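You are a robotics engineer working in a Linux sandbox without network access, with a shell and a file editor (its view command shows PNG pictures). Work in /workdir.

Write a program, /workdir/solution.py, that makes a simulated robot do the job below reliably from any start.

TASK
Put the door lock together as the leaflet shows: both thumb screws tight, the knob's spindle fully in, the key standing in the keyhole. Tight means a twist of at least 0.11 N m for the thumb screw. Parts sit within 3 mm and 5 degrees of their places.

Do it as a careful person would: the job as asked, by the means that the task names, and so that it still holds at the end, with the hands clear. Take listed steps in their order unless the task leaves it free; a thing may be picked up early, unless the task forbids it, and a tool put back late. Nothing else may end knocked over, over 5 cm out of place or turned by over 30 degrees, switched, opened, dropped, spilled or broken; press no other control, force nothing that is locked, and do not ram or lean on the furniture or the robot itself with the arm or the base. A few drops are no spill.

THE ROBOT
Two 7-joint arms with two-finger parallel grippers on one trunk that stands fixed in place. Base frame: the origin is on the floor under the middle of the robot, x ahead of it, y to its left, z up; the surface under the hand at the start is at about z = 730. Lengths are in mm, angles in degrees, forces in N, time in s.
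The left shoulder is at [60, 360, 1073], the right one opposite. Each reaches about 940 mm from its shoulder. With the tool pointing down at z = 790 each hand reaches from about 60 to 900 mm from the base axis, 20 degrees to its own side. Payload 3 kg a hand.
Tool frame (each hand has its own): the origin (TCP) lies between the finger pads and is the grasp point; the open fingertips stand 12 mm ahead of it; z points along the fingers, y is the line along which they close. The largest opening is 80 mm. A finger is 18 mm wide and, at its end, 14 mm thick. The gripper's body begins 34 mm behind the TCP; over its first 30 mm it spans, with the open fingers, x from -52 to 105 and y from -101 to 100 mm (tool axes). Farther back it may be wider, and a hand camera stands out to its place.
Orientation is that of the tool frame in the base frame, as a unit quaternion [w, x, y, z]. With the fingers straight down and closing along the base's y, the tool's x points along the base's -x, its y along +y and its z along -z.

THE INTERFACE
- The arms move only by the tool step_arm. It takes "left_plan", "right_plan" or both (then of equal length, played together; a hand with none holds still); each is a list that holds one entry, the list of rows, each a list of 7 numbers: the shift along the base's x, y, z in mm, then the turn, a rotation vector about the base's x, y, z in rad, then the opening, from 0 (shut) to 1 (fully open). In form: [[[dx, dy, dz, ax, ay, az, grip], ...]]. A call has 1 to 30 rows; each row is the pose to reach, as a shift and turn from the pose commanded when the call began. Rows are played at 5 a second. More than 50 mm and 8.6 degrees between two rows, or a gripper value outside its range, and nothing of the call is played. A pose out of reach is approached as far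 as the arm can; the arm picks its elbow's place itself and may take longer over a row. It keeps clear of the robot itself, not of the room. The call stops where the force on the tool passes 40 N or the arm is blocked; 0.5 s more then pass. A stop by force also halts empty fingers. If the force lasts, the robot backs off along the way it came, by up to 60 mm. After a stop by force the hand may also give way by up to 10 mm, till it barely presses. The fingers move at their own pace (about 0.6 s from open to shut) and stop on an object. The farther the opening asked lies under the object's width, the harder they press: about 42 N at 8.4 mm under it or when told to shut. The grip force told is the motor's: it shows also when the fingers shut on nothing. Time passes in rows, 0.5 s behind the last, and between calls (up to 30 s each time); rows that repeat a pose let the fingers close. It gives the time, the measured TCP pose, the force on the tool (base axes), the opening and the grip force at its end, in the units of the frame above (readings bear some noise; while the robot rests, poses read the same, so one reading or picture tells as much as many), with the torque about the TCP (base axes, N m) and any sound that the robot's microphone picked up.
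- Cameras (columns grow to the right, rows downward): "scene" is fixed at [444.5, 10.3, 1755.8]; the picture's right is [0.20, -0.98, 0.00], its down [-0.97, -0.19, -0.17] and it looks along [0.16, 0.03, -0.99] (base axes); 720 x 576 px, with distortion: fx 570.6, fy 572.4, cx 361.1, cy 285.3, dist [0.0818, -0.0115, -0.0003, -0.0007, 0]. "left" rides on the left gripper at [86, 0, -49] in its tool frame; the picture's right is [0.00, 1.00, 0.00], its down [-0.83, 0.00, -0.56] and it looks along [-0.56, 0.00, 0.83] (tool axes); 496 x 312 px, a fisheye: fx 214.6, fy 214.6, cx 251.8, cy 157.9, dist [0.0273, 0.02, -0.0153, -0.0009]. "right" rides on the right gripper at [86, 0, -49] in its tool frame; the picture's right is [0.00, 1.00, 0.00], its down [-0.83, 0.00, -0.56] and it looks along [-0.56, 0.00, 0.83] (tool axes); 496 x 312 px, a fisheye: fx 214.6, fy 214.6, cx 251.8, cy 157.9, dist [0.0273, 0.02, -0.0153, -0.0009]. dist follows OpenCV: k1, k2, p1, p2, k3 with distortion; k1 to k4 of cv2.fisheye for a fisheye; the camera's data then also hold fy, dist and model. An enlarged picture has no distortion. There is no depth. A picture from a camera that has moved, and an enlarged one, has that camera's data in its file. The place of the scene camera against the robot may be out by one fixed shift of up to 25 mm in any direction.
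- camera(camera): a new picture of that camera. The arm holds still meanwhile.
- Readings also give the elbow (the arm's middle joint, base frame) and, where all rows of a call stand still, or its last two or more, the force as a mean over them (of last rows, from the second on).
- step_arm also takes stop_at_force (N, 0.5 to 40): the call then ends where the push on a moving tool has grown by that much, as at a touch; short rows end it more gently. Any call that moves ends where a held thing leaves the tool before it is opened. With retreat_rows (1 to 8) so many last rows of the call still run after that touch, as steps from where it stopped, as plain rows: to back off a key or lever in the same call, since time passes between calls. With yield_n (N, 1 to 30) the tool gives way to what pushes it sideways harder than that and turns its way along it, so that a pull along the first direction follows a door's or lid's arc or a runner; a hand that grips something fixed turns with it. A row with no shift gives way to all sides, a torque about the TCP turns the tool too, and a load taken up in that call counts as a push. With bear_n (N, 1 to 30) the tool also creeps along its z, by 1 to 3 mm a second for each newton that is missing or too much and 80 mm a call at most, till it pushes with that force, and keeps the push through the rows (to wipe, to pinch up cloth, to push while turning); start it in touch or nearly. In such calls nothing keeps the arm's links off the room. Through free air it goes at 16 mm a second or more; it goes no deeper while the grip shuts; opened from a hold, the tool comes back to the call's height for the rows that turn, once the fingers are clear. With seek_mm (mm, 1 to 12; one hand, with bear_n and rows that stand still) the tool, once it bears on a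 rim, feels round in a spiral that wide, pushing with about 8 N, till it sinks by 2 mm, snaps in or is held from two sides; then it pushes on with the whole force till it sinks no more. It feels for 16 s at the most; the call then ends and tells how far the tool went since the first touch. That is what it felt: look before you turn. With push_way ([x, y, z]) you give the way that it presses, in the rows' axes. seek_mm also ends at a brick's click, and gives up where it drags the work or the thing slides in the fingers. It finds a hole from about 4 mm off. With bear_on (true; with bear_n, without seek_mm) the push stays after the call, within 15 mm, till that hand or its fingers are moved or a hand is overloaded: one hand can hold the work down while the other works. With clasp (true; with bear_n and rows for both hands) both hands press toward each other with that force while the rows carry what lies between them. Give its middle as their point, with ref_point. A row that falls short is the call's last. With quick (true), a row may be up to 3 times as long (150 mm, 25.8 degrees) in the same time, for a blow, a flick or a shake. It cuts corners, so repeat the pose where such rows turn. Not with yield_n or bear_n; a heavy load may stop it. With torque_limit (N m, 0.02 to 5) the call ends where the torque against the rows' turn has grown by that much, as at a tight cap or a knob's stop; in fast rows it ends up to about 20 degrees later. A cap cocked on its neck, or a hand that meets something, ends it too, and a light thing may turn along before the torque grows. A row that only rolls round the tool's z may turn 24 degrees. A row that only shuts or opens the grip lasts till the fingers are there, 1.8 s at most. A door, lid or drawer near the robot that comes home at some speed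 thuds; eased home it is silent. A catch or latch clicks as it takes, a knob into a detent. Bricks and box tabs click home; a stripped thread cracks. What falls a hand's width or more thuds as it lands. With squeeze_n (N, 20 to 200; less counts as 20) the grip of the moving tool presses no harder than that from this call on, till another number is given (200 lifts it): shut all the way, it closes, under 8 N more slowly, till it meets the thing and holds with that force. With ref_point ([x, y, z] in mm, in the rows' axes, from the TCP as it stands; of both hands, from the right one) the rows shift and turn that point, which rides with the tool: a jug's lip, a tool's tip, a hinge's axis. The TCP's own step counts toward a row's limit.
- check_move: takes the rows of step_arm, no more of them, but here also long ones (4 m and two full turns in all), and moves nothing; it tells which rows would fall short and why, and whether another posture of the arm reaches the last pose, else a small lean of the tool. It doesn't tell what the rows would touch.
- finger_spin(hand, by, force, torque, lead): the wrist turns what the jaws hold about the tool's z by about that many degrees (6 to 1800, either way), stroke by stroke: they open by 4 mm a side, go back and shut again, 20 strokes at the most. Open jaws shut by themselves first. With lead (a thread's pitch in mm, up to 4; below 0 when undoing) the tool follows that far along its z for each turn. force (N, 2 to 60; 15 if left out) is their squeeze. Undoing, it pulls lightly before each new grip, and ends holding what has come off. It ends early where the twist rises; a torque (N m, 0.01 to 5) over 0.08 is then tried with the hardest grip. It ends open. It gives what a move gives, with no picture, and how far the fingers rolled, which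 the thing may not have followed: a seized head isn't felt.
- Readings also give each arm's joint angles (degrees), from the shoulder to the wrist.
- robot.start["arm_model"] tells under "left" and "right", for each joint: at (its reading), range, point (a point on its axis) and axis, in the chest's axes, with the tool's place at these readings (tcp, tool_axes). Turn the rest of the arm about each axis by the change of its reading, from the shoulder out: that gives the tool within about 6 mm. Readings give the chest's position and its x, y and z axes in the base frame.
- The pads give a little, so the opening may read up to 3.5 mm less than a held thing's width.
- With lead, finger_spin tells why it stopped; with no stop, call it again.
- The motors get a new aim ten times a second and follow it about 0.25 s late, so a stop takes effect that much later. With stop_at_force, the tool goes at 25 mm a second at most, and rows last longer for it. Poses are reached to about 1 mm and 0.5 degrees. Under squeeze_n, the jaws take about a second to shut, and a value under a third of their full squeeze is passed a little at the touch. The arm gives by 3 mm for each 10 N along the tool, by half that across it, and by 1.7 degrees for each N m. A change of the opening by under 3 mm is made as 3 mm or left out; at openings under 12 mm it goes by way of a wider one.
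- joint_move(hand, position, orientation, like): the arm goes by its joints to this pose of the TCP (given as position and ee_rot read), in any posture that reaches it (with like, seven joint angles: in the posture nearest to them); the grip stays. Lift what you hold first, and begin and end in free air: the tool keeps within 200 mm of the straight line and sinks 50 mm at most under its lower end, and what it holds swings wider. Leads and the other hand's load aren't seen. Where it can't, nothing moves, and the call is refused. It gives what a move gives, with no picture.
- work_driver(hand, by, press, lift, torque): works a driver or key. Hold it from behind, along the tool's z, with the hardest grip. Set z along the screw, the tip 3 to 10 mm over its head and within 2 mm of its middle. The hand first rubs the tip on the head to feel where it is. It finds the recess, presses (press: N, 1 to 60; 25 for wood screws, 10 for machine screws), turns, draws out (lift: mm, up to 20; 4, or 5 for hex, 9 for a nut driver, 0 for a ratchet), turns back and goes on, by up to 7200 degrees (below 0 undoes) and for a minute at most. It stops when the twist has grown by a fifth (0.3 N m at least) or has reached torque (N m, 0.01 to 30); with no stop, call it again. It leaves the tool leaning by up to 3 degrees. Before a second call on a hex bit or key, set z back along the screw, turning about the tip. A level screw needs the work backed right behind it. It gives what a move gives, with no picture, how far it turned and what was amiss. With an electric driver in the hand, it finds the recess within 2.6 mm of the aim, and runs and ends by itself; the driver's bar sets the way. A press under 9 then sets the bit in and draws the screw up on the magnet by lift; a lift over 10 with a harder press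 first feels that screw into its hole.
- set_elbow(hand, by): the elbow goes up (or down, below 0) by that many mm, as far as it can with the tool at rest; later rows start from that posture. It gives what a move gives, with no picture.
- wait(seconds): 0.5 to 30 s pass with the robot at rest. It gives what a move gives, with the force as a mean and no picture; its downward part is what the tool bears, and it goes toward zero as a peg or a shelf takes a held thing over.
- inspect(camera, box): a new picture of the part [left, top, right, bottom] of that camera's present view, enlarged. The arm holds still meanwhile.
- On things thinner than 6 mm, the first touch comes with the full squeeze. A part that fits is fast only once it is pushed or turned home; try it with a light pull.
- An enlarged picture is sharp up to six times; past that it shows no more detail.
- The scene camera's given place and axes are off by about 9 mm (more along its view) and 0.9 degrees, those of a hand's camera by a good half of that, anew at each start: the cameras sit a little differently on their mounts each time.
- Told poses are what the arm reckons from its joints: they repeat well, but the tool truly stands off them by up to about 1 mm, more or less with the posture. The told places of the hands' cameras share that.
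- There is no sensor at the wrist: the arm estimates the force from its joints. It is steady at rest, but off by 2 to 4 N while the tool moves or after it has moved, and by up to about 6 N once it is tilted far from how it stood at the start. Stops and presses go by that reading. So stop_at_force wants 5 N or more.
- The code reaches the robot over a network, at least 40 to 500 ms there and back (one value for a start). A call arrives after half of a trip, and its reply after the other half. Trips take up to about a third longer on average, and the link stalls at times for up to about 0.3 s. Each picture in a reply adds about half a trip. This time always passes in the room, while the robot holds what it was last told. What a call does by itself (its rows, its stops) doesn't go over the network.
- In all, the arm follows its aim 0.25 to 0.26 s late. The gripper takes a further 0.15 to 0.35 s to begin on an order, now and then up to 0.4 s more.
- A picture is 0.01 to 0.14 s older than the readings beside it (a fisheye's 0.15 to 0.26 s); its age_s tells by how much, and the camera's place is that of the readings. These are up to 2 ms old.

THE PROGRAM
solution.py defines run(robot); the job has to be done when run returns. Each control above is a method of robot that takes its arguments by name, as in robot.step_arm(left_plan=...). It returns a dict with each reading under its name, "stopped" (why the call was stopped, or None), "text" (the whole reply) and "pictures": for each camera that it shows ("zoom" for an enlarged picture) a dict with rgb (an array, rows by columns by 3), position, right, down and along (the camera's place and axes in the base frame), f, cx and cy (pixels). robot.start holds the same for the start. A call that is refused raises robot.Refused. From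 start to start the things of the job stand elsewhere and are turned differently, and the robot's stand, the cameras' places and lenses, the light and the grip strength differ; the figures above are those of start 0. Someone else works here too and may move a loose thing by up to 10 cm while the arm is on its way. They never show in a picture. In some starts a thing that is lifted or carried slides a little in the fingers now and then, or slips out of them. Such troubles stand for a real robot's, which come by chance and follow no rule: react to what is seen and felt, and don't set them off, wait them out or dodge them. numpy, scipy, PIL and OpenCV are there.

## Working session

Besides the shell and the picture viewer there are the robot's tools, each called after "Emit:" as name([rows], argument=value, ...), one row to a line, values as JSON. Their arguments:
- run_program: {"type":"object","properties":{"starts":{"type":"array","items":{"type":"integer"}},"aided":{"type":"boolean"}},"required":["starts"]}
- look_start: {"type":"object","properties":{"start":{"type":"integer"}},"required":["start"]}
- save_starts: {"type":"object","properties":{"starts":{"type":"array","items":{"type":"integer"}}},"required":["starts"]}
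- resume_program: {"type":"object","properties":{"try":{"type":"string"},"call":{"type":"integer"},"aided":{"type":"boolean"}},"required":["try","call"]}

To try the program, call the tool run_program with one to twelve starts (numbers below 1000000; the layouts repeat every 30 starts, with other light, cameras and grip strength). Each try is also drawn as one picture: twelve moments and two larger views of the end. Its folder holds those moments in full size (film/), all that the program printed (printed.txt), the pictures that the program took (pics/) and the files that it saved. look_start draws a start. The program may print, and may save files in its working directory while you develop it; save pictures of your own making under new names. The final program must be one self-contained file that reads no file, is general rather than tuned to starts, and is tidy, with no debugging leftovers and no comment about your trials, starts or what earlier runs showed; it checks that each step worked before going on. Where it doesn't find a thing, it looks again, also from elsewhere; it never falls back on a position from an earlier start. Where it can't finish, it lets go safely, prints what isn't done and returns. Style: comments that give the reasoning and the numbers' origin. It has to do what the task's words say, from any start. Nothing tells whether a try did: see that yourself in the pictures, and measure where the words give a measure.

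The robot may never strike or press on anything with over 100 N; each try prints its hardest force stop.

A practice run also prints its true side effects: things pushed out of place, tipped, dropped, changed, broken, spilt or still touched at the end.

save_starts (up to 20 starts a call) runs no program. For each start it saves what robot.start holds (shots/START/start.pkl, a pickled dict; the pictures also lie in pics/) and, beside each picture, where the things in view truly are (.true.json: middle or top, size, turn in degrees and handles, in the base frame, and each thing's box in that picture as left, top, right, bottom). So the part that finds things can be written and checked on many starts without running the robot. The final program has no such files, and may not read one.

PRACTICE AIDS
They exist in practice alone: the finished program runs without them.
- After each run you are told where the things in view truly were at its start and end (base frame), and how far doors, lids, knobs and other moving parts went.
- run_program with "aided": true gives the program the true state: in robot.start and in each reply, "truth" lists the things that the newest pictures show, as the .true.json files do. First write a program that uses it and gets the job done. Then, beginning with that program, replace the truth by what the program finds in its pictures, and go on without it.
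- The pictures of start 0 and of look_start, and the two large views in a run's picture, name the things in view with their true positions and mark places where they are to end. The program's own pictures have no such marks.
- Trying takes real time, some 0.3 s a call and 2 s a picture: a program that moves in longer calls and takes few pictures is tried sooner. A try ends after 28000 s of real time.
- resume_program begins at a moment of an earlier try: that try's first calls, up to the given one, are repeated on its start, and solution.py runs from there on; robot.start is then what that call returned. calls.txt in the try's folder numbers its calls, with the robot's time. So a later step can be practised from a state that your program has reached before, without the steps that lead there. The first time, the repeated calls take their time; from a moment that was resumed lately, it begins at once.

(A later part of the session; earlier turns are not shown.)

```bash
cd /workdir; cat dev/p5_plan.py
```

```text
# ----------------------------------------------------------------------------
# Planning: where the hand has room, and how each part can be taken.
# ----------------------------------------------------------------------------


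class Grasp:
    """A tool pose in the part's frame, the width that it closes on, and how much it is disliked."""

    def __init__(self, T, width, cost=0.0):
        self.T, self.width, self.cost, self.leans = T, width, cost, tilt_of(T) < 175


# Leaning gains reach. Over a table, the plug limits it to about 42 degrees, the camera to 27 the other way.
LEANS = 0, 15, 30, 42, -15, -27


def pinches(spots, headings, leans=LEANS):
    """Grasps at spots (x, y, height of the fingertips, width, cost) for headings (degrees, cost)."""
    grasps = []
    for (x, y, tips, width, cost), (heading, extra), lean in itertools.product(spots, headings, leans):
        pad = hand_at((0, 0, 0), heading, lean) @ pose(z=-5)
        height = tips + TIP * math.cos(math.radians(lean)) + 9 * abs(math.sin(math.radians(lean)))
        grasps.append(Grasp(hand_at((x + pad[0, 3], y + pad[1, 3], height), heading, lean), width,
                            cost + extra + (lean != 0) * 3 + abs(lean) / 10))
    return grasps


class Kind:
    """A sort of thing. keys are the points that have to meet their places when it goes in,
    drops the heights over its seat at which it may be let go, turns the yaws that leave it the same.
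    axis is where the upright cylinder stands by which it is held: the pads' grooves pull that straight.
    spans are the stretches that can lie between the pads when it has fallen over: (from, to, width,
    the axis along which they close, or None for any way across). lies tells, for a thing that cannot
    stand on the table, which of its directions may point up there."""

    def __init__(self, name, shape, grasps=(), keys=((0, 0, 0),), drops=(0,), turns=(0,), axis=None, spans=(), lies=None):
        self.name, self.shape, self.keys, self.drops, self.turns = name, shape, np.array(keys, float), drops, turns
        self.axis, self.spans, self.lies = axis, spans, lies
        self.grasps = sorted(grasps, key=lambda grasp: grasp.cost)
        count = np.int32(np.linalg.norm(shape.edges[:, 1] - shape.edges[:, 0], axis=1) / 4) + 2
        skin = np.vstack([np.linspace(a, b, n) for (a, b), n in zip(shape.edges, count)])
        self.skin = skin[np.unique(np.rint(skin / 2), axis=0, return_index=True)[1]]

    def goes_in_by(self, grasp):
        if self.name == "knob":  # the camera has to see the spindle's end: past the dome, and not edge on
            eye = apply(grasp.T, MOUNT[:3, 3])
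            return 0.4 * eye[2] < norm(eye[:2]) < 2.2 * eye[2]
        return not (grasp.leans and self.axis)


ALONG = (0, 0), (180, 1)  # closing across a long part, best with the camera over its tail
ACROSS = (90, 0), (-90, 0)
AROUND = [(heading, 0) for heading in range(0, 360, 15)]
KINDS = {kind.name: kind for kind in [
    Kind("case", CASE, pinches([(x, y, 7, 2.8, abs(x) / 20) for x in (0, 20, -20) for y in (-53.6, 53.6)],
                               [(0, 0), (180, 0)]), keys=CASE.points[::40]),
    # In the case only the bolts' noses can be reached; their heads serve for setting them elsewhere.
    Kind("dead bolt", DEAD_BOLT, pinches([(58.5, 0, 2, 27.4, 0), (60, 0, 2, 27.4, 1), (27, 0, 4.5, 27.4, 2),
                                          (-15, 0, 1.2, 20, 9)], ALONG) + pinches([(41.1, 0, 4.5, 37.8, 6)], ACROSS),
         keys=[(-46, 0, 0), (46, 0, 0)],
         spans=[((23, 0, 7.4), (59, 0, 7.4), 27.4, 1), ((24, 0, 7.4), (58, 0, 7.4), 14.8, 2)]),
    Kind("lever", LEVER, pinches([(47, 0, -1.2, 21.8, 0), (52, 0, -1.2, 21.8, 1), (47, 0, 0.9, 21.8, 6)], ALONG),
         keys=[(0, 0, 0), (46, 0, 0)], drops=(0.5, 2.5), spans=[((37, 0, 1.4), (59, 0, 1.4), 21.8, 1)]),
    Kind("latch bolt", LATCH_BOLT, pinches([(34.5, 0, 1.5, 22, 0), (36, 0, 1.5, 22, 2), (4, 0, 2, 22, 2),
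                                            (-40, 7.1, 1.5, 7.6, 5)], ALONG), keys=[(-67, 7, 0), (22, 0, 0)],
         spans=[((1, 0, 6), (30, 0, 6), 22, 1), ((1, 0, 7.2), (24, 0, 7.2), 14.4, 2),
                ((-40, 7.1, 4.3), (-5, 7.1, 4.3), 7.6, 1), ((-40, 7.1, 4.3), (-5, 7.1, 4.3), 8.6, 2)]),
    Kind("follower", FOLLOWER, pinches([(0, 0, 5, 17.8, 0), (0, 0, 9.8, 17.8, 1), (0, 0, 12.3, 17.8, 2)], AROUND),
         keys=[(0, -3, 0), (0, 3, 0)], drops=(0, 1.5), axis=(0, 0), spans=[((0, 0, 0.5), (0, 0, 16.2), 17.8, None)]),
    Kind("spring", SPRING, pinches([(0, 0, 5, 12.3, 0), (0, 0, 7.5, 12.3, 1), (0, 0, 9.5, 12.3, 2)], AROUND),
         keys=[(-4, 0, 0), (4, 0, 0)], drops=(0.5, 2, 4), axis=(0, 0), spans=[((0, 0, 2), (0, 0, 14), 12.3, None)]),
    # The rose is 39 mm from the cover's middle; closing along that line (at 67 degrees) bears the weight best.
    Kind("cover", COVER, pinches([(*HUB, 6.3, 25.2, 0)], [(67 + turn + off, off ** 2 / 100 + extra) for turn, extra in ((180, 0), (0, 1))
                                                          for off in range(-40, 41, 10)]),
         keys=[(*at, 0) for at in (*BOSSES, PIVOT, SPRING_PIN)], axis=HUB),
    Kind("thumb screw", SCREW, pinches([(0, 0, 11, 16.1, 0)], AROUND, [0]), drops=(0, 1.5, 3), turns=range(0, 360, 30),
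         axis=(0, 0), spans=[((0, 0, 11), (0, 0, 18.5), 16.1, None)], lies=np.c_[circle(0.87), np.full(20, 0.5)]),
    Kind("knob", KNOB, [Grasp(hand_at((0, 0, 57), heading, lean) @ pose(z=-3.3), 46.2, (lean != 0) * 3 + abs(lean) / 10)
                        for heading, _ in AROUND for lean in (0, 15, 30, 42, -15, -25, -32, -40)],
         keys=[(-2, 0, 0), (2, 0, 0)], turns=range(0, 360, 90), spans=[((0, 0, 53), (0, 0, 60), 46.2, None)]),
    Kind("key", KEY, pinches([(0, 0, 53, 4, 0)], ACROSS), keys=[(0, 0, 0), (0, -8, 5)], drops=(0, 2, 4, 8),
         spans=[((0, 0, 20), (0, 0, 40), 6, None), ((0, 0, 59), (0, 0, 66), 26.5, 1)], lies=[(1, 0, 0), (-1, 0, 0)]),
    Kind("lever holder", LEVER_HOLDER), Kind("cover holder", COVER_HOLDER), Kind("screw holder", SCREW_HOLDER),
    Kind("leaflet", LEAFLET), Kind("workplace", WORKPLACE), Kind("something", SOMETHING)]}
LOOSE = "dead bolt", "latch bolt", "follower", "spring", "cover", "knob"  # parts that may be set aside


class Thing:
    def __init__(self, name, T):
        self.name, self.kind, self.shape, self.T = name, KINDS[name], KINDS[name].shape, T
        self.seat = None  # its pose in the case's frame, once it is in
        self.cell = 0.5 if self.shape.radius < 100 else 2.0
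        self.mapped, self.first, self.maps = None, None, {}

    @property
    def middle(self):
        return apply(self.T, self.shape.middle)

    @property
    def points(self):
        return apply(self.T, self.kind.skin)

    def depth(self, points, margin):
        """How far the points would have to rise to pass over this thing grown sideways by margin."""
        if self.mapped is not self.T and (self.mapped is None or gap(self.mapped, self.T, self.kind.skin) > 0.2):
            self.first, heights, _ = self.shape.relief(self.T, self.cell, border=22)
            self.mapped, self.maps = self.T, {0: heights}
        if margin not in self.maps:
            disc = cv2.getStructuringElement(cv2.MORPH_ELLIPSE, (2 * math.ceil(margin / self.cell) + 1,) * 2)
            self.maps[margin] = cv2.dilate(self.maps[0], disc)
        heights = self.maps[margin]
        i, j = (np.rint(points[:, :2] / self.cell).astype(int) - self.first).T
        over = (i >= 0) & (j >= 0) & (i < heights.shape[1]) & (j < heights.shape[0])
        return (heights[j[over], i[over]] - points[over, 2]).max(initial=-1e3)


class Move:
    """One arm takes a thing by a grasp, opened to opening, and lets go of it at goal (drop mm above it)."""

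    def __init__(self, cost, arm, grasp, opening, goal=None, drop=0):
        self.cost, self.arm, self.grasp, self.opening, self.goal, self.drop = cost, arm, grasp, opening, goal, drop


class Bench:
    """The table and what is known to be on it."""

    def __init__(self, arms, table):
        self.arms, self.table, self.things = arms, table, []
        self.outline = None  # of the table top
        self.reserved = None  # room in which nothing is to be set down
        self.unrest, self.dice = 0, np.random.default_rng(1)

    def whim(self):
        """A random cost, so that a way which has failed twice is not chosen again and again."""
        return self.unrest * self.dice.random()

    def all(self, name):
        return [thing for thing in self.things if thing.name == name]

    def near(self, points, within, skip=()):
        low, high = points[:, :2].min(0), points[:, :2].max(0)
        return [thing for thing in self.things if thing not in skip and
                norm(thing.middle[:2] - np.clip(thing.middle[:2], low, high)) < thing.shape.radius + within]

    def depth(self, points, margin, skip=()):
        """How far the points would have to rise to clear the table and, by margin, all things but skip."""
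        return max([self.table - points[:, 2].min()] +
                   [thing.depth(points, margin) for thing in self.near(points, margin, skip)])

    def inset(self, points):
        """How far the points lie inside the table's edge."""
        hull = cv2.convexHull(np.float32(points[:, :2]))[:, 0]
        return min(cv2.pointPolygonTest(self.outline, (float(x), float(y)), True) for x, y in hull)

    def room(self, T, width, skip, gaps):
        """(cost, opening) for a hand that comes straight down to T around skip, or None if there is no room.
        gaps are the spaces beside each pad to try; tight ones go with small margins and cost more."""
        if tilt_of(T) < 94:
            return None
        body = apply(T, HAND_POINTS)
        for cost, side, margin in zip((0, 1.5, 4), gaps, (4, 2, 1)):
            if (self.depth(apply(T, finger_points(width + 2 * side)), margin, skip) < -0.75
                    and self.depth(body, 2 + 3 * margin, skip) < -1 - margin):
                return cost, width + 2 * side
        return None

    @staticmethod
    def strain(arm, T):
        """The cost of working near the end of the reach (infinite beyond it)."""
        spare = min(arm.spare(T), arm.spare(raised(T, 40)))
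        return max(0.0, 15 - spare) / 2 if spare > 1 else math.inf

    def usable(self, thing):
        """The grasps whose fingers meet the thing, as it lies, at the meant faces only."""
        return [grasp for grasp in thing.kind.grasps if tilt_of(thing.T @ grasp.T) >= 130 and thing.depth(
            apply(thing.T @ grasp.T, np.r_[finger_points(grasp.width + 2.6), HAND_POINTS]), 0) < 0]

    def improvised(self, thing):
        """Grasps for a thing that lies anyhow: from above around one of its spans, as deep as the fingers get."""
        grasps, axes = [], thing.T[:3, :3]
        for a, b, width, across in thing.kind.spans:
            span, length = apply(thing.T, np.linspace(a, b, 20)), norm(np.subtract(b, a))
            level = np.cross(axes[:, 2], [0, 0, 1])
            lines = ([axes[:, across]] if across else [level / norm(level)] if norm(level) > 0.3
                     else circle(1, n=12)[:6] @ axes[:, :2].T)
            lines = [sign * line for line in lines for sign in (1, -1) if abs(line[2]) < 0.4]
            for (x, y, z), lean, shift in itertools.product(lines, LEANS, range(-12, 13, 4)):
                T = (pose(*span.mean(0), math.degrees(math.atan2(-x, y)), 0, math.degrees(math.asin(z)))
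                     @ pose(shift, pitch=180 + lean) @ pose(z=-3))
                fingers, body = apply(T, np.r_[finger_points(width + 2.6), finger_points(width + 4)]), apply(T, HAND_POINTS)
                T = raised(T, max(0, thing.depth(np.r_[fingers, body], 0) + 0.3,
                                  self.depth(fingers, 1, [thing]) + 0.8, self.depth(body, 5, [thing]) + 2.1))
                local = apply(inv(T), span)
                held = length * np.mean((np.abs(local[:, 0]) < 9) & (np.abs(local[:, 2] - 3.2) < 9.3))
                if held > 3.5:
                    grasps.append(Grasp(inv(thing.T) @ T, width, 4 + abs(lean) / 20 + 8 * max(0, 1 - held / min(length, 12))))
        return grasps

    def takes(self, thing):
        """Ways to take a thing where it lies, the best first."""
        moves = []
        for grasps in (self.usable, self.improvised):
            for grasp in grasps(thing):
                strains = [self.strain(arm, thing.T @ grasp.T) for arm in self.arms]
                room = min(strains) < math.inf and self.room(thing.T @ grasp.T, grasp.width, [thing], (4.5, 3, 2))
                if room:
                    moves += [Move(grasp.cost + room[0] + strain + self.whim(), arm, grasp, room[1])
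                              for arm, strain in zip(self.arms, strains) if strain < math.inf]
            if moves and tilt_of(thing.T) < 8:
                break
        return sorted(moves, key=lambda move: move.cost)

    def release(self, arm, thing, grasp, goal, drops, gone=()):
        """(cost, drop) of letting go of thing at goal, or None."""
        options = []
        for drop in drops:
            T = raised(goal, drop) @ grasp.T
            strain = self.strain(arm, T)
            room = strain < math.inf and self.room(T, grasp.width, [thing, *gone], (1.5, 1.2, 1))
            if room:
                options.append((strain + room[0] + 0.6 * drop, drop))
        return min(options, default=None)

    def cheapest(self, thing, takes, goals, drops, gone=()):
        """The best Move that ends at one of the goals, or None."""
        best = None
        for take in takes:
            for goal in goals:
                if best and take.cost >= best.cost:
                    return best
                release = self.release(take.arm, thing, take.grasp, goal, drops, gone)
                if release and (not best or take.cost + release[0] < best.cost):
                    best = Move(take.cost + release[0], take.arm, take.grasp, take.opening, goal, release[1])
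        return best

    def free_places(self, thing, rest, around):
        """Poses of thing, lying as rest says, with 12 mm of bare table about it; those near around first."""
        lying = pose(*-apply(rest, thing.shape.middle)[:2]) @ rest
        low, high = self.outline.reshape(-1, 2).min(0), self.outline.reshape(-1, 2).max(0)
        spots = np.mgrid[low[0]:high[0]:30, low[1]:high[1]:30].reshape(2, -1).T
        for x, y in spots[np.argsort(np.linalg.norm(spots - around[:2], axis=1))]:
            centre = np.array([[x, y, self.table + 1]])
            if self.inset(centre) > 25 and self.depth(centre, 20, [thing]) < 0 and min(
                    norm((centre[0] - arm.shoulder)[:2]) for arm in self.arms) < 830:
                for yaw in range(0, 360, 45):
                    T = pose(x, y, self.table, yaw) @ lying
                    points = apply(raised(T, 1), thing.kind.skin)
                    shadow = points * [1, 1, 0] + [0, 0, self.table + 1]
                    if (self.inset(points) > 15 and self.depth(shadow, 12, [thing]) < 0
                            and not self.covers(thing, T) and not (self.reserved and self.reserved.depth(shadow, 0) > 0)):
                        yield T

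    def covers(self, thing, T, others=None):
        """Whether the outline of thing at T goes around the middle of another."""
        hull = cv2.convexHull(np.float32(apply(T, thing.kind.skin)[:, :2]))
        return any(cv2.pointPolygonTest(hull, tuple(map(float, other.middle[:2])), False) > 0
                   for other in others or self.things if other is not thing)

    def detour(self, thing, takes, around, onward=lambda T: 0, rest=np.eye(4)):
        """The best Move to a free place on the table. onward(T) tells the cost of going on from there."""
        best, found = None, 0
        for T in itertools.islice(self.free_places(thing, rest, around), 400):
            later = onward(T) + norm(T[:2, 3] - around[:2]) / 100 + self.whim()
            if later < (best.cost if best else math.inf):
                move = self.cheapest(thing, takes[:16], [T], (0.5, 2.5))
                if move and (not best or move.cost + later < best.cost):
                    best, move.cost = move, move.cost + later
            found += best is not None
            if found > 40:
                break
        return best

    def clearing(self, thing):
        """A spot near by that has free table all around it and lies well within an arm's reach."""
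        spots = np.mgrid[500:900:20, -500:500:20].reshape(2, -1).T
        free = cdist(spots, np.vstack([other.points[::3, :2] for other in self.things if other is not thing])).min(1)
        free = np.minimum(free, [1.5 * self.inset(spot[None]) for spot in spots])
        far = cdist(spots, [arm.shoulder[:2] for arm in self.arms]).min(1)
        cost = np.maximum(130 - free, 0) + np.maximum(far - 620, 0) / 2 + np.linalg.norm(spots - thing.middle[:2], axis=1) / 15
        return spots[cost.argmin()]

    def righting(self, thing, takes, ups=None):
        """The Move that turns a thing as far toward its proper lie (one of ups pointing up) as the hand's room
        over the table allows. Let go there, it tips the rest of the way, or into a lie that is nearer to it."""
        ups = next(np.array(given) for given in (ups, thing.kind.lies, [(0, 0, 1)]) if given is not None)
        lean, roll = np.radians(np.mgrid[-60:85:3, -60:61:4].reshape(2, -1))
        skyward = np.c_[np.sin(lean) * np.cos(roll), np.sin(roll), -np.cos(lean) * np.cos(roll)]  # in the tool frame
        body, options = (HAND_POINTS @ skyward.T).min(0), []
        for take in takes:
            lowest = (apply(inv(take.grasp.T), thing.shape.points) @ skyward.T).min(0)
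            fingers = (finger_points(take.grasp.width + 3)[::2] @ skyward.T).min(0)
            own = skyward @ take.grasp.T[:3, :3].T
            miss = np.degrees(np.arccos(np.clip((own @ ups.T).max(1), -1, 1))) + 4 * skyward[:, 2]
            miss[(fingers < lowest) | (body < lowest + 3) | (skyward[:, 2] > -0.1)] = np.inf
            options.append((miss.min() + take.cost, take, own[miss.argmin()]))
        around = self.clearing(thing)
        moves = (self.detour(thing, [take], around, rest=thing.shape.resting(up))
                 for _, take, up in sorted(options, key=lambda option: option[0])[:6])
        return next((move for move in moves if move), None)

    def route(self, thing, seats):
        """(move, whether it ends at one of the seats): the way there, or else to a place for a better hold."""
        kind, takes = thing.kind, self.takes(thing)
        if kind.lies is not None:
            direct = self.cheapest(thing, takes, seats, kind.drops)
            return direct or self.righting(thing, takes), bool(direct)
        grasps = [grasp for grasp in kind.grasps if kind.goes_in_by(grasp)]
        direct = self.cheapest(thing, [take for take in takes if kind.goes_in_by(take.grasp)], seats, kind.drops)
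        if direct and direct.cost < 9:
            return direct, True
        endings = []
        for grasp, arm in itertools.product(grasps, self.arms):
            ending = len(endings) < 24 and self.cheapest(thing, [Move(grasp.cost, arm, grasp, 0)], seats, thing.kind.drops)
            endings += [ending] if ending else []
        endings.sort(key=lambda ending: ending.cost)

        def onward(T):
            least = math.inf
            for ending in endings:
                cost = ending.cost + self.strain(ending.arm, T @ ending.grasp.T)
                room = cost < least and self.room(T @ ending.grasp.T, ending.grasp.width, [thing], (4.5, 3, 2))
                least = min(least, cost + room[0]) if room else least
            return least

        if not endings or not takes:
            return direct, True
        detour = tilt_of(thing.T) < 80 and self.detour(thing, takes, (thing.middle + seats[0][:3, 3]) / 2, onward)
        if direct and not (detour and detour.cost - takes[0].cost + 5 < direct.cost):
            return direct, True
        return detour or self.righting(thing, takes), False

    def workplace(self, case):
        """(pose, loose things in the way) for the case: in both arms' reach, with room for the hand about it."""
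        floor = cloud(12, (-80, 104, -59, 66, 1), (-80, 104, -59, 66, 1.1))  # the case, and fingers at the noses
        grips = np.array([(*at, 30) for at in (*BOSSES, HUB, KEYHOLE, (87, -13), (87, 34))])
        others = [thing for thing in self.things if thing is not case and thing.seat is None]
        # The palm passes 48 mm over the table and reaches 116 mm from the TCP.
        tall = [(thing, thing.points[thing.points[:, 2] > self.table + 48][::3, :2]) for thing in others]
        places = [case.T] + [pose(x, y, self.table, yaw) for x in range(540, 740, 12)
                             for y in range(-180, 181, 15) for yaw in range(0, 360, 30)]
        ranked = []
        for T in places:
            spare = min(798 - np.linalg.norm(apply(T, grips)[:, :2] - arm.shoulder[:2], axis=1).max() for arm in self.arms)
            if spare > 0:
                ranked.append((max(0, 30 - spare) / 3 + (T is not case.T) * (4 + norm(T[:2, 3] - case.T[:2, 3]) / 100), T))
        best, takes = (math.inf, None, []), self.takes(case)[:10]
        for cost, T in sorted(ranked, key=lambda entry: entry[0]):
            if cost >= best[0]:
                break
            cost += max(0, 20 - self.inset(apply(T, floor[:, :] * [0.95, 0.9, 1]))) ** 2 / 20
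            apart = {thing: cdist(apply(T, grips)[:, :2], top).min(1) for thing, top in tall if len(top)}
            cramped = {thing: max(0, 135 - d.min()) / 4 if d[:2].min() > 112 else math.inf for thing, d in apart.items()}
            cost += sum(value for thing, value in cramped.items() if thing.name != "knob")
            if cost < best[0]:
                blocking = [thing for thing in self.near(apply(T, floor), 10, [case])
                            if thing in others and thing.depth(apply(T, floor), 8) > 0]
                blocking += [thing for thing, value in cramped.items() if thing.name == "knob" and value > 3]
                cost += sum(8 if thing.name in LOOSE else math.inf for thing in set(blocking))
                if cost < best[0] and (T is case.T or self.cheapest(case, takes, [T], [0], blocking)):
                    best = cost, T, list(dict.fromkeys(blocking))
        return best[1:]
```

```bash
cd /workdir; cat dev/p6_find.py
```

```text
# ----------------------------------------------------------------------------
# Getting about, and finding things on the table.
# ----------------------------------------------------------------------------

SURE = 0.42  # a fit with less support than this is not trusted
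LEVEL = (2, 2, 0.7, 0.3, 0.3, 2)  # how far off a level thing may be where a chart puts it
ASKEW = (3, 3, 5, 6, 6, 2.5)  # and one that may lean on another
# The knob on its side rests on its dome and on the spindle's end.
KNOB_LYING = pose(z=23.1, pitch=70.5) @ pose(z=-57)
# How each thing usually lies: (pose over the table, how far off that may be).
USUAL = {"lever": [(pose(z=20), LEVEL)], "thumb screw": [(pose(z=27), LEVEL)], "key": [(pose(z=6), LEVEL)],
         "cover": [(pose(z=12), ASKEW), (pose(), LEVEL)], "knob": [(pose(), LEVEL), (KNOB_LYING, ASKEW)]}
# The holders' places for their parts.
SLOTS = {"screw holder": [("thumb screw", pose(-75, 0, 27)), ("thumb screw", pose(-30, 0, 27)), ("key", pose(15, 0, 6))],
         "lever holder": [("lever", pose(x, -30.3, 20, 90)) for x in (-55, 0, 55)]}
AREA = 480, 1000, -680, 680  # the part of the room that the hands reach


def tumbled(kind):
    """The ways in which a fallen thing comes to rest: low, on a face of its hull that lies under its middle."""
    hull, middle, downs = ConvexHull(kind.shape.points), kind.skin.mean(0), [np.array([0, 0, -1])]
    depths = -(hull.equations @ np.r_[middle, 1])
    for k in np.argsort(depths):
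        down = hull.equations[k, :3]
        if depths[k] < 2.5 * depths.min() and (hull.equations @ np.r_[middle + depths[k] * down, 1]).max() < 0.3:
            if len(kind.turns) > 1:
                down = np.array([math.hypot(*down[:2]), 0, down[2]])
            if max(down @ other for other in downs) < 0.88:
                downs.append(down)
                yield kind.shape.resting(-down)


def fill(chart, points, margin, value):
    """Allows or forbids the chart's cells within margin of the points' hull."""
    mask = np.zeros(chart.allowed.shape, np.uint8)
    hull = cv2.convexHull(np.int32(np.rint((points[:, :2] - chart.origin) / chart.CELL)))
    cv2.fillConvexPoly(mask, hull, 1)
    if margin:
        cv2.polylines(mask, [hull], True, int(margin > 0), 2 * round(abs(margin) / chart.CELL))
    chart.allowed[mask > 0] = value


def patches(chart, look, thinnest):
    """The outlines of the chart's patches of one look, without those under so many cells wide; the largest first."""
    mask = np.uint8(cv2.blur(np.float32(look), (5, 5)) > 70)
    mask = cv2.morphologyEx(cv2.morphologyEx(mask, cv2.MORPH_OPEN, np.ones((thinnest,) * 2)), cv2.MORPH_CLOSE, np.ones((3, 3)))
    lines = cv2.findContours(mask, cv2.RETR_EXTERNAL, cv2.CHAIN_APPROX_SIMPLE)[0]
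    return sorted((np.float32(line * chart.CELL + chart.origin) for line in lines), key=cv2.contourArea, reverse=True)


def table_outline(chart):
    """The hull of the large patches of wood."""
    wood = patches(chart, chart.level(2)[-2], 9)
    return cv2.convexHull(np.vstack([line for line in wood if cv2.contourArea(line) > 0.3 * cv2.contourArea(wood[0])]))


def find_leaflet(chart, outline):
    """The leaflet stands at the back and faces the robot: its foot is the near side of the paper
    that reaches the far end of the table's outline. If there is none, it stands beyond that."""
    chart.allowed[:] = False
    fill(chart, np.r_[outline[:, 0], outline[:, 0] + (40, 0)], 0, True)
    far = outline[..., 0].max()
    paper = [line for line in patches(chart, chart.level(2)[-1] * chart.allowed, 2) if line[..., 0].max() > far - 30]
    if not paper or cv2.contourArea(paper[0]) < 300:
        return pose(far, 0, chart.table)
    hull = cv2.approxPolyDP(cv2.convexHull(paper[0]), 3, True)[:, 0]
    corner, other = sorted(max(zip(hull, np.roll(hull, -1, 0)), key=lambda side: side[0][1] - side[1][1]), key=lambda end: end[0])
    run = (other - corner) / norm(other - corner)
    return pose(*(corner + 210 * run), chart.table, wrap(math.degrees(math.atan2(run[1], run[0])) - 90, 180))


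def mounting_from(arm, pads, cases, table):
    """The camera's mounting, and the case's pose, that explain these (view, fit) pairs best.
    The fingers, whose place in the tool is known, fix its shift; the case, which has to
    stay where it is when seen from all sides, fixes its turn."""
    old, case = arm.mounting, cases[0][1].T if cases else np.eye(4)
    # No fit is taken for better than the arm's own reckoning: 0.15 mm between postures.
    sights = [(view, fit, frame, np.linalg.cholesky(np.linalg.inv(
        np.linalg.inv(fit.information + 1e-3 * np.eye(6)) + np.diag(np.repeat(floor, 3) ** 2))).T)
        for group, frame, floor in ((pads, MOUNT, (0.05, 0.03)), (cases, pose(*apply(case, CASE.middle)), (0.15, 0.05)))
        for view, fit in group]

    def lying(x):
        return pose(*case[:2, 3], table) @ nudge(x[6:]) @ pose(yaw=yaw_of(case))

    def misfit(x):
        rows = [x / [4, 4, 7, 0.35, 0.35, 0.35, 50, 50, 2, 0.15, 0.15, 20]]
        for view, fit, frame, root in sights:
            seen = view.told @ old @ inv(view.told @ nudge(x[:6])) @ (np.eye(4) if frame is MOUNT else lying(x))
            rows.append(root @ twist(inv(frame) @ seen @ inv(fit.T) @ frame))
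        return np.concatenate(rows)

    x = least_squares(misfit, np.r_[twist(old), np.zeros(6)], loss="soft_l1").x
    return nudge(x[:6]), lying(x)


class Motion:
    """Moves one hand at a time over what stands on the table."""

    def __init__(self, robot):
        self.robot = robot
        self.arms = [Arm(robot, "left"), Arm(robot, "right")]
        self.bench = Bench(self.arms, 730.0)

    def park(self, arm):
        """Out of the other arm's way and out of its pictures."""
        goal = hand_at((470, arm.side * 480, 1060), -arm.side * 60)
        if gap(arm.T, goal, FINGER_POINTS) > 10:
            self.travel(arm, goal)
            if arm.winding() > 60:
                arm.unwind()

    def use(self, arm):
        """Gives this arm the table to itself, in a posture that leaves its joints room."""
        for other in self.arms:
            if other is not arm or arm.winding() > 150:
                self.park(other)

    def travel(self, arm, goal, opening=None):
        """Up, across and down to goal, 18 mm over what is known: that also clears any flat-lying part
        that has been moved. A load follows the ground at that height, so that it would not fall far."""
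        points, way = arm.outline(), [arm.T, *arm.between(arm.T, goal, 15)]
        heights = np.array([T[2, 3] + self.bench.depth(apply(T, points), 20, [arm.load]) + 18 for T in way])
        arm.opening = opening or arm.opening
        if not arm.load:
            start, end = (arm.within_reach(raised(T, max(0, heights.max() - T[2, 3]))) for T in (arm.T, goal))
            return arm.reach(start, end, goal)
        heights[[0, -1]] = np.maximum(heights[[0, -1]], (arm.T[2, 3], goal[2, 3]))
        steps = np.arange(len(way))
        heights = (heights - 10 * np.abs(steps[:, None] - steps)).max(1)
        way = [arm.within_reach(raised(T, height - T[2, 3])) for T, height in zip(way, heights)]
        arm.follow(arm.line(way[0], step=30) + way[1:-1:2] + [way[-1], *arm.between(way[-1], goal, 30), goal])


class Sight(Motion):
    """Finds out where things are."""

    def __init__(self, robot):
        super().__init__(robot)
        self.case = None

    def occluders(self, points, skip):
        return [(other.shape, other.T) for other in self.bench.near(points, 90, [skip])]

    def locate(self, thing, views, spread, tries=2):
        """Measures a thing anew; tells whether the views showed it."""
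        fit = measure(thing.shape, thing.T, views, spread, self.occluders(thing.points, thing), tries=tries)
        if fit.support > SURE:
            self.settle(thing, fit.T)
        return fit.support > SURE

    def lock(self):
        """What shows of the lock: the case, till the cover is on."""
        return next((cover for cover in self.bench.all("cover") if cover.seat is not None), self.case)

    def settle(self, thing, T):
        """Notes a thing's pose. What has been put together moves as one."""
        thing.T = T
        if thing is self.lock():
            self.case.T = T if thing is self.case else T @ inv(thing.seat)
            for part in self.bench.things:
                if part.seat is not None:
                    part.T = self.case.T @ part.seat

    def stands(self, arm, point, headings, distance, oblique):
        """For each heading (from the way that the arm points) a free pose whose camera has the point before it."""
        azimuth = arm.roll(pose(*point) @ DOWN)[1]
        # (lean, where in the picture, how far): from straight above, then more and more from the side.
        ways = [(23, -0.2, 1), (34, 0, 1), (0, -0.2, 1), (0, 0.1, 1.15), (-18, 0.1, 1.3), (-25, 0.1, 1.7)]
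        for heading in headings:
            for lean, row, far in ways[2:3] * oblique + ways:
                T = hand_at((0, 0, 0), azimuth + heading, lean)
                T = pose(*(point - apply(T @ MOUNT, far * distance * np.array([0, row, 1])))) @ T
                # 100 mm over the table is above the key, the tallest part.
                if (arm.spare(T) > 5 and T[2, 3] > self.bench.table + 100
                        and self.bench.depth(apply(T, arm.outline()), 25) < -15):
                    yield T
                    break

    def nearer_arm(self, point):
        return min(self.arms, key=lambda arm: norm(point - arm.shoulder))

    def close_views(self, points, count=1, distance=200, arm=None, widest=0.7, oblique=False):
        """Pictures of these points from count sides."""
        middle = (points.min(0) + points.max(0)) / 2
        arm, views = arm or self.nearer_arm(middle), []
        self.use(arm)
        headings = -arm.side * np.array([0, 180, 90, -90, 135, 45])
        for T in itertools.islice(self.stands(arm, middle, headings, distance, oblique), count):
            self.travel(arm, T, OPEN)
            views += arm.look(points, widest)
        return views

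    def survey(self, arm, x=650):
        """The arm's half of the table from two stands 400 mm above it, the camera looking straight down."""
        self.use(arm)
        views, T = [], hand_at((0, 0, 0), 180, 34.2)
        for y in (420, 140):
            self.travel(arm, pose(*(np.array([x, arm.side * y, self.bench.table + 400]) - apply(T, MOUNT[:3, 3]))) @ T, OPEN)
            views += [arm.window(np.array(middle), 0.33) for middle in itertools.product((-0.3, 0.3), (-0.5, 0.1))]
        arm.wood = np.median(np.vstack([colour(view.tone[::8, ::8]).reshape(-1, 3) for view in views]), 0)
        return views

    def see_fingers(self, arm):
        """A first calibration of the camera on the hand's own fingers; gives the views and their fits."""
        self.travel(arm, hand_at((600, arm.side * 430, 1000), 0))
        shots = []
        for width in (20, 50, 80):
            arm.open_to(width)
            view = arm.own_view(arm.look(apply(arm.T, np.r_[finger_points(width + 8), [(15, 0, -36)]]), 2)[0])
            view.blockers = []
            solids = [placed(T, solid) for T in finger_poses(arm.width) for solid in FINGER]
            shots.append((view, Shape(grey=[*solids, PALM_SOLID])))
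        for spread in ((3.5, 3.5, 7, 0.3, 0.3, 0.3), (1, 1, 1.5, 0.3, 0.3, 0.3)):
            pads = [(view, measure(shape, np.eye(4), [view], spread, frame=MOUNT)) for view, shape in shots]
            arm.mounting = mounting_from(arm, pads, [], 0)[0]
        return shots

    def calibrate(self, arm, shots):
        """Completes the camera's calibration on the case, seen from three sides."""
        views = self.close_views(self.case.points, 3, 215, arm)
        for spread in ((3, 3, 2, 0.5, 0.5, 1.5), (0.8, 0.8, 0.8, 0.4, 0.4, 0.5)):
            pads = [(view, measure(shape, np.eye(4), [view], (1, 1, 1.5, 0.3, 0.3, 0.3), frame=MOUNT)) for view, shape in shots]
            cases = [(view, measure(CASE, self.case.T, [view], spread, tries=3)) for view in views]
            cases = [(view, fit) for view, fit in cases if fit.support > SURE]
            if not cases:
                return False
            arm.mounting, self.case.T = mounting_from(arm, pads, cases, self.bench.table)
        return len(cases) > 1

    def open_chart(self, views, area=AREA, skip=None):
        """A chart in which the table's free parts are allowed."""
        chart = Chart(views, self.bench.table, area)
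        self.mask(chart, skip)
        return chart

    def mask(self, chart, skip=None, only=None):
        chart.allowed[:] = False
        fill(chart, self.bench.outline[:, 0], 4, True)
        for thing in self.bench.things:
            if thing is not skip and (only is None or thing.name in only):
                fill(chart, thing.points, 0, False)

    def sightings(self, chart, name, rests, count, thing=None):
        """(score, pose, spread) of the likeliest places of a thing, the best first. The score adds
        the match in the chart to the share of its edges that the pictures themselves show."""
        shape, found = KINDS[name].shape, []
        for rest, spread in rests:
            rolls = tilt_of(rest) < 5 and name in ("thumb screw", "knob")
            for match, T in chart.candidates(shape, rest, count, 3 if spread is ASKEW else 1, (0, 1 if rolls else 360)):
                others = self.occluders(apply(T, shape.points), thing)
                fit = measure(shape, T, chart.views, spread, others)
                if spread is ASKEW:
                    fit = measure(shape, fit.T, chart.views, np.multiply(spread, 0.4), others)
                found.append((match + fit.support, fit.T, spread))
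        return sorted(found, key=lambda entry: -entry[0])

    def confirm(self, name, sightings, thing=None, sides=1):
        """The pose of that sighting which a close look bears out best, or None."""
        shape, best = KINDS[name].shape, Fit(None, SURE + 0.12, None, 0)
        twins = [other for other in self.bench.all(name) if other is not thing]
        sightings = [entry for entry in sightings if entry[0] > 0.65 and all(
            norm(apply(entry[1], shape.middle) - other.middle) > 6 for other in twins)]
        for _, T, spread in sightings[:4]:
            if best.support < 0.68:
                points = apply(T, shape.points)
                views = self.close_views(np.r_[points - 12, points + 12], sides)
                others = self.occluders(points, thing)
                fit = measure(shape, T, views, np.multiply(spread, 0.7), others, tries=3)
                if spread is ASKEW:
                    fit = measure(shape, fit.T, views, np.multiply(spread, 0.3), others)
                if name in ("follower", "spring"):
                    fit = best_yaw(shape, fit.T, views, others)
                best = max(best, fit, key=lambda entry: entry.support)
        return best.T

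    def add(self, name, T):
        self.bench.things.append(Thing(name, T))
        return self.bench.things[-1]

    def find_holder(self, chart, name):
        """Wood on wood shows poorly, so a holder is told by the parts that it carries."""
        part, slots = SLOTS[name][0][0], [T for kind, T in SLOTS[name] if kind != "key"]
        shape, holder = KINDS[part].shape, KINDS[name].shape
        if part == "lever":
            guesses = [T @ inv(slot) for _, T, _ in self.sightings(chart, part, USUAL[part], 4)[:2] for slot in slots]
        else:
            guesses = [T @ pose(yaw=turn) for _, T, _ in self.sightings(chart, name, [(pose(), LEVEL)], 3) for turn in (0, 180)]
        scored = []
        for T in guesses:
            fit = measure(holder, T, chart.views, (2, 2, 0.3, 0.1, 0.1, 1), [(shape, T @ slot) for slot in slots])
            fits = [measure(shape, fit.T @ slot, chart.views, LEVEL, [(holder, fit.T)]) for slot in slots]
            scored.append((fit.support + 2 * np.mean([f.support for f in fits]), fit.T, [f.T for f in fits]))
        _, T, poses = max(scored, key=lambda entry: entry[0])
        self.add(name, T)
        for (kind, slot), found in itertools.zip_longest(SLOTS[name], poses):
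            self.add(kind, T @ slot if found is None else found)

    def find_cover_holder(self, chart):
        """It may lie mostly under the cover. What the cover hides then speaks neither for nor against a place."""
        cover = self.bench.all("cover")[0]
        chart.allowed[:] = False
        fill(chart, cover.points, 8, True)
        hidden = chart.allowed.copy()
        self.mask(chart)
        for maps in (chart.level(height) for height in range(2, 20, 4)):
            maps[:, hidden] = maps[:, chart.allowed].mean(1)[:, None]
        self.mask(chart, cover)
        # Only the holder can keep all of the cover off the table.
        if cover.points[:, 2].min() > self.bench.table + 12:
            chart.allowed[:] = False
            fill(chart, cover.middle[None], 60, True)
        fits = [measure(COVER_HOLDER, T, chart.views, LEVEL, self.occluders(apply(T, COVER_HOLDER.points), None))
                for _, T in chart.candidates(COVER_HOLDER, pose(), 12)]
        self.add("cover holder", max(fits, key=lambda fit: (fit.support - 0.2) * math.sqrt(fit.count)).T)

    def find_case(self, views):
        chart = Chart(views, self.bench.table, AREA)
        self.bench.things, self.bench.outline = [], table_outline(chart)
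        self.add("leaflet", find_leaflet(chart, self.bench.outline))
        # Till the cameras are calibrated, their pictures do not agree; so each is searched alone.
        found = [entry for arm in self.arms for entry in self.sightings(
            self.open_chart([view for view in views if view.arm is arm]), "case", [(pose(), LEVEL)], 2)]
        return [T for _, T, _ in sorted(found, key=lambda entry: -entry[0])]

    def find_parts(self, views):
        """All things but the case, the large and plain ones first, so that they are not taken for small ones."""
        chart = self.open_chart(views)
        self.add("cover", self.sightings(chart, "cover", USUAL["cover"], 3)[0][1])
        for name in SLOTS:
            self.mask(chart)
            self.find_holder(chart, name)
        for name in ("knob", "dead bolt", "latch bolt", "follower", "spring"):
            # A bolt may lie half under the cover.
            self.mask(chart, self.bench.all("cover")[0] if "bolt" in name else None)
            T = self.confirm(name, self.sightings(chart, name, USUAL.get(name, [(pose(), LEVEL)]), 5))
            if T is not None:
                self.add(name, T)
        self.find_cover_holder(chart)

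    def overview(self, point):
        """A chart's worth of pictures of the 170 mm around point, from two sides."""
        ring = np.c_[circle(170, *point[:2]), np.full(20, self.bench.table)]
        area = np.c_[np.mgrid[-3:4, -3:4].reshape(2, -1).T * 55 + point[:2], np.full(49, self.bench.table)]
        views = self.close_views(np.r_[ring, area], 2, 330, widest=0.36)
        return views, (point[0] - 180, point[0] + 180, point[1] - 180, point[1] + 180)

    def spots(self, chart, name, thing):
        """Poses at the few different places where the chart shows the thing best, in any lie and at any
        height up to the screw holder's. Places on the other parts, and far from the last one, come later."""
        kind, found, chosen = KINDS[name], [], []
        self.mask(chart, only=["leaflet"])
        rests = [pose(), *(tumbled(kind) if kind.spans else [])]
        for rest, height in itertools.product(rests, (0, 9, 22, 36)):
            for match, T in chart.candidates(kind.shape, raised(rest, height), 4, 2):
                middle = apply(T, kind.shape.middle)
                taken = any(other.depth(middle[None] * [1, 1, 0], 5) > 0 for other in self.bench.things
                            if other is not thing and other.kind.grasps and other is not self.case and other.seat is None)
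                found.append((match - 0.25 * taken - (norm(middle - thing.middle) / 1500 if thing else 0), middle, T))
        for _, middle, T in sorted(found, key=lambda entry: -entry[0]):
            if len(chosen) < 3 and all(norm((middle - other)[:2]) > 25 for other in chosen):
                chosen.append(middle)
                yield T

    def examine(self, name, T, thing):
        """The best fit of a thing that lies about at T, in whatever way, from three sides."""
        shape, bench = KINDS[name].shape, self.bench
        middle, extent = apply(T, shape.middle), shape.radius + 22
        around = np.array([(*(middle[:2] + offset), bench.table + z) for offset in circle(extent, n=8) for z in (0, 35)])
        views = self.close_views(around, 3, max(200, 2.2 * extent), oblique=True)
        others = self.occluders(around, thing)
        twins = [other.middle for other in bench.all(name) if other is not thing]

        def merit(fit):
            points = apply(fit.T, KINDS[name].skin)
            if points[:, 2].min() < bench.table - 3 or any(norm(apply(fit.T, shape.middle) - twin) < 2 for twin in twins):
                return -1
            return fit.evidence * (1 if bench.depth(points, 3, [thing]) > -3 else 0.8)  # things do not hover

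        if not views:
            return Fit(T, 0, None, 0)
        fits = [measure(shape, start, views, (2, 2, 2, 6, 6, 6), others)
                for start in [T, *(any_poses(shape, views, middle, bench.table, others, 24) if name != "case" else [])]]
        for keep, spread in ((10, (1.5, 1.5, 1.5, 5, 5, 5)), (5, (1, 1, 1, 3, 3, 3))):
            fits = [max(fit, measure(shape, fit.T, views, spread, others), key=merit) for fit in sorted(fits, key=merit)[-keep:]]
        if name in ("follower", "spring"):
            fits += [best_yaw(shape, fit.T, views, others) for fit in fits]
        best = max(fits, key=merit)
        return best if merit(best) > 0 else Fit(T, 0, None, 0)

    def search(self, name, thing=None):
        """Looks for a thing that was not found, or has been moved or dropped: at and near its last
        place, then all over the table from other stands than at first. Gives its pose, or None."""
        def guesses(near):
            rests = near and self.bench.depth(thing.points, 1, [thing]) > -3
            if rests:
                yield thing.T
            views, area = self.overview(thing.middle) if near else (
                [view for arm in self.arms for view in self.survey(arm, 700)], AREA)
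            yield from self.spots(Chart(views, self.bench.table, area), name, thing)
            if near and not rests:
                yield thing.T

        best = Fit(None, SURE + 0.08, None, 0)
        for near in (True, False) if thing else (False,):
            for T in guesses(near):
                fit = self.examine(name, T, thing)
                best = fit if fit.support > SURE + 0.08 and fit.evidence > best.evidence else best
                if best.support > 0.6:
                    break
            if best.T is not None:
                return best.T
        return None

    def find_again(self, thing):
        T = self.confirm(thing.name, [(1, thing.T, LEVEL)], thing, 2) if thing is self.lock() else None
        T = self.search(thing.name, thing) if T is None else T
        if T is None:
            raise Stuck(f"the {thing.name} cannot be found")
        self.settle(thing, T)
```

```bash
cd /workdir; cat dev/p7_hands.py
```

```text
# ----------------------------------------------------------------------------
# Handling.
# ----------------------------------------------------------------------------


class Hands(Sight):
    """Takes things, puts them down and puts them into the lock."""

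    subject = None  # the thing in work

    def check_hold(self, arm):
        """Measures how the load lies in the fingers. It can only slide and turn between the pads."""
        thing = arm.load
        if not arm.holds():
            raise Trouble(f"the {thing.name} has left the fingers")
        own = [arm.own_view(view) for view in arm.look(np.r_[thing.points - 3, thing.points + 3])]
        others = [(other.shape, inv(arm.T) @ other.T) for other in self.bench.near(thing.points, 5, [thing])
                  if other.depth(thing.points, 6) > 0]
        near, far, frame = (0.5, 0.4, 0.5, 0.6, 1.2, 1.2), (3, 0.7, 3, 1.5, 7, 4), pose(z=6)
        fit = measure(thing.shape, arm.hold, own, near, others, frame, 1)
        slid = measure(thing.shape, arm.hold, own, far, others, frame, 3)
        if gap(slid.T, fit.T, thing.kind.skin) > 1:
            slid = measure(thing.shape, slid.T, own, near, others, frame, 1)
            fit = slid if slid.support > fit.support + 0.06 else fit
        if fit.support < SURE:
            raise Trouble(f"the {thing.name} does not show in the fingers")
        arm.hold, thing.T = fit.T, arm.T @ fit.T

    def check_spindle(self, arm):
        """Measures how the held knob is turned. Its spindle would drag the follower round by any error, so the
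        votes of all pictures since it was taken are added: they share the spindle, but not what lies behind it."""
        facing, votes = spindle_votes(arm.load.T, arm.look(apply(arm.load.T, [(0, 0, 0), (0, 0, 10)]))[0])
        arm.votes = arm.votes + votes
        arm.hold = arm.hold @ pose(yaw=wrap(facing + arm.votes.argmax() / 2, 90))
        arm.load.T = arm.T @ arm.hold

    def check_lock(self, arm, spread):
        """Measures where the lock stands, if the load lets enough of it show."""
        lock = self.lock()
        fit = measure(lock.shape, lock.T, arm.look(lock.points, 0.55), spread, self.occluders(lock.points, lock))
        if fit.support > SURE:
            self.settle(lock, fit.T)
        elif fit.count > 150:
            raise Trouble("the lock is not where it was")

    def trim(self, arm, goal, keys):
        """The pose next to goal that puts keys (tool frame) best. The arm moves in whole
        millimetres and half degrees, so the choice is among those steps from where it stands."""
        turn = np.rint(2 * twist(goal @ inv(arm.T))[3:]) / 2
        options = []
        for yaw in (0, -0.5, 0.5):
            T = pose(*arm.T[:3, 3]) @ nudge(np.r_[0, 0, 0, turn + [0, 0, yaw]]) @ pose(*-arm.T[:3, 3]) @ arm.T
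            T = pose(*np.rint((apply(goal, keys) - apply(T, keys)).mean(0))) @ T
            options.append((np.square(apply(goal, keys) - apply(T, keys))[:, :2].sum() + 0.04 * abs(yaw), T))
        return min(options, key=lambda option: option[0])[1]

    def reach_around(self, thing, move):
        """Looks at the thing from two heights on the way down, and brings the open fingers around it."""
        arm, grasp, planned, self.subject = move.arm, move.grasp, thing.T, thing
        self.use(arm)
        low = max(28, thing.points[:, 2].max() + 8 + TIP - (thing.T @ grasp.T)[2, 3])
        tilt = 0.3 if tilt_of(thing.T) < 1.5 and thing.name != "cover" else 1.5
        views = []
        for height, spread in ((low + 85, (3, 3, 2.5 * tilt, tilt, tilt, 3)), (low, (1, 1, 1, tilt, tilt, 1.5))):
            self.travel(arm, arm.within_reach(raised(thing.T @ grasp.T, height)), min(OPEN, move.opening + 20))
            views += arm.look(np.r_[thing.points - 8, thing.points + 8])
            if not self.locate(thing, views, spread, 3) or gap(thing.T, planned, thing.kind.skin) > 7:
                raise Trouble(f"the {thing.name} is not where it was")
        goal = self.trim(arm, thing.T @ grasp.T, np.array([(0, -10, 8), (0, 10, 8)]))
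        arm.opening = move.opening
        arm.play(arm.between(arm.T, raised(goal, low)) + [raised(goal, low)] * 3)
        if arm.lower(goal, 5) > 2:
            raise Trouble(f"the fingers met something on the way down to the {thing.name}")

    def take(self, thing, move):
        """Grips the thing, lifts it a little and sees how it lies in the fingers."""
        arm, grasp = move.arm, move.grasp
        self.reach_around(thing, move)
        hold = inv(arm.T) @ thing.T
        arm.open_to(0)
        if not -4.5 < arm.width - grasp.width < 1.5 or arm.width < 0.2:
            raise Trouble(f"the fingers closed to {arm.width:.1f} mm, not on the {thing.name}")
        # Closing has centred it between the pads, and a round thing also in their grooves.
        x, y, _ = apply(hold @ grasp.T, [0, 0, 6])
        arm.grab(thing, pose(-x if thing.kind.axis and not grasp.leans else 0, -y) @ hold)
        thing.seat = None
        arm.reach(raised(arm.T, 14), step=4)
        arm.reach(raised(arm.T, max(0, self.bench.depth(thing.points, 2, [thing]) + 8)), step=6)
        self.check_hold(arm)

    def let_go(self, arm, width, side=1.5):
        arm.load = None
        arm.open_to(width + 2 * side)
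        if tilt_of(arm.T) < 132:  # a hand that lies flat has the thing over its fingers
            arm.reach(arm.T @ pose(z=-28), step=6)
        self.rise(arm)

    def rise(self, arm):
        """Straight up, till the fingers are well over the thing in work."""
        arm.reach(raised(arm.T, np.clip(self.subject.points[:, 2].max() + 8 + TIP - arm.T[2, 3], 30, 60)), step=8)

    def set_down(self, move):
        """Puts the load on the table at the move's goal. If it is to tip over there, sees how it has come to lie."""
        arm, thing, tips = move.arm, move.arm.load, tilt_of(move.goal) > 1
        if tips:  # here the hand's pose has to be as planned, not the thing's
            move.goal = move.goal @ move.grasp.T @ arm.hold
            move.goal = raised(move.goal, max(0, self.bench.table - apply(move.goal, thing.shape.points)[:, 2].min()))
        self.travel(arm, raised(move.goal, 20) @ inv(arm.hold))
        self.check_hold(arm)
        goal = raised(move.goal, move.drop) @ inv(arm.hold)
        arm.reach(raised(goal, 18))
        if arm.lower(goal, 3) > 3.5 and arm.holds():
            self.add("something", pose(*apply(move.goal, thing.shape.middle)[:2], self.bench.table))
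            raise Trouble(f"something lies where the {thing.name} was to go")
        self.settle(thing, move.goal)
        self.let_go(arm, move.grasp.width, 3)
        if tips:
            self.find_again(thing)

    def insert(self, move, seat):
        """Lowers the load into its seat (a pose in the case's frame), still holding it. Where it lands
        on a rim, it feels for the way in. Failing that, it is lifted and tried again, then a little to each side."""
        arm, thing = move.arm, move.arm.load

        def tool(height, aside=(0, 0)):
            return raised(self.case.T @ pose(*aside) @ seat, height) @ inv(arm.hold)

        def check(spread, free=True):
            self.check_hold(arm)
            if free and thing.name == "knob":
                self.check_spindle(arm)
            self.check_lock(arm, spread)

        clear = max(0, self.bench.depth(apply(self.case.T @ seat, thing.kind.skin), 4, [thing])) + 4
        self.travel(arm, arm.within_reach(tool(clear + 15)))
        check((2, 2, 1, 0.15, 0.15, 1))
        for aside in ((0, 0), (0, 0), *circle(0.7, n=4)):
            arm.reach(tool(clear), step=15)
            check((0.4, 0.4, 0.4, 0.1, 0.1, 0.3))
            held = Grasp(inv(arm.hold), move.grasp.width)
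            if gap(held.T, move.grasp.T, FINGER_POINTS) > 1.5:
                release = self.bench.release(arm, thing, held, self.case.T @ seat, thing.kind.drops)
                if not release:
                    raise Trouble(f"the {thing.name} has slid too far in the fingers")
                move.drop = release[1]
            goal = self.trim(arm, tool(move.drop, aside), apply(arm.hold, thing.kind.keys))
            arm.go(raised(goal, round(arm.T[2, 3] - goal[2, 3])))
            landed = arm.lower(goal, 2) > 2
            if landed:  # pictures and arm together can miss by more than the 0.7 mm of play; this may drag the case a little
                arm.play([arm.T] * 2, bear_n=7, seek_mm=2, push_way=[0, 0, -1])
            check((3, 3, 0.4, 0.1, 0.1, 1.5) if landed else (0.6, 0.6, 0.4, 0.1, 0.1, 0.5), free=False)
            over = apply(inv(self.case.T) @ thing.T, thing.kind.keys) - apply(seat, thing.kind.keys)
            if over[:, 2].max() < max(move.drop + 1.3, 2.5):  # whatever a part can land on is 3 mm high or more
                return
            arm.reach(raised(arm.T, max(0, clear - over[:, 2].min())), step=4)
        raise Trouble(f"the {thing.name} does not go in")
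```

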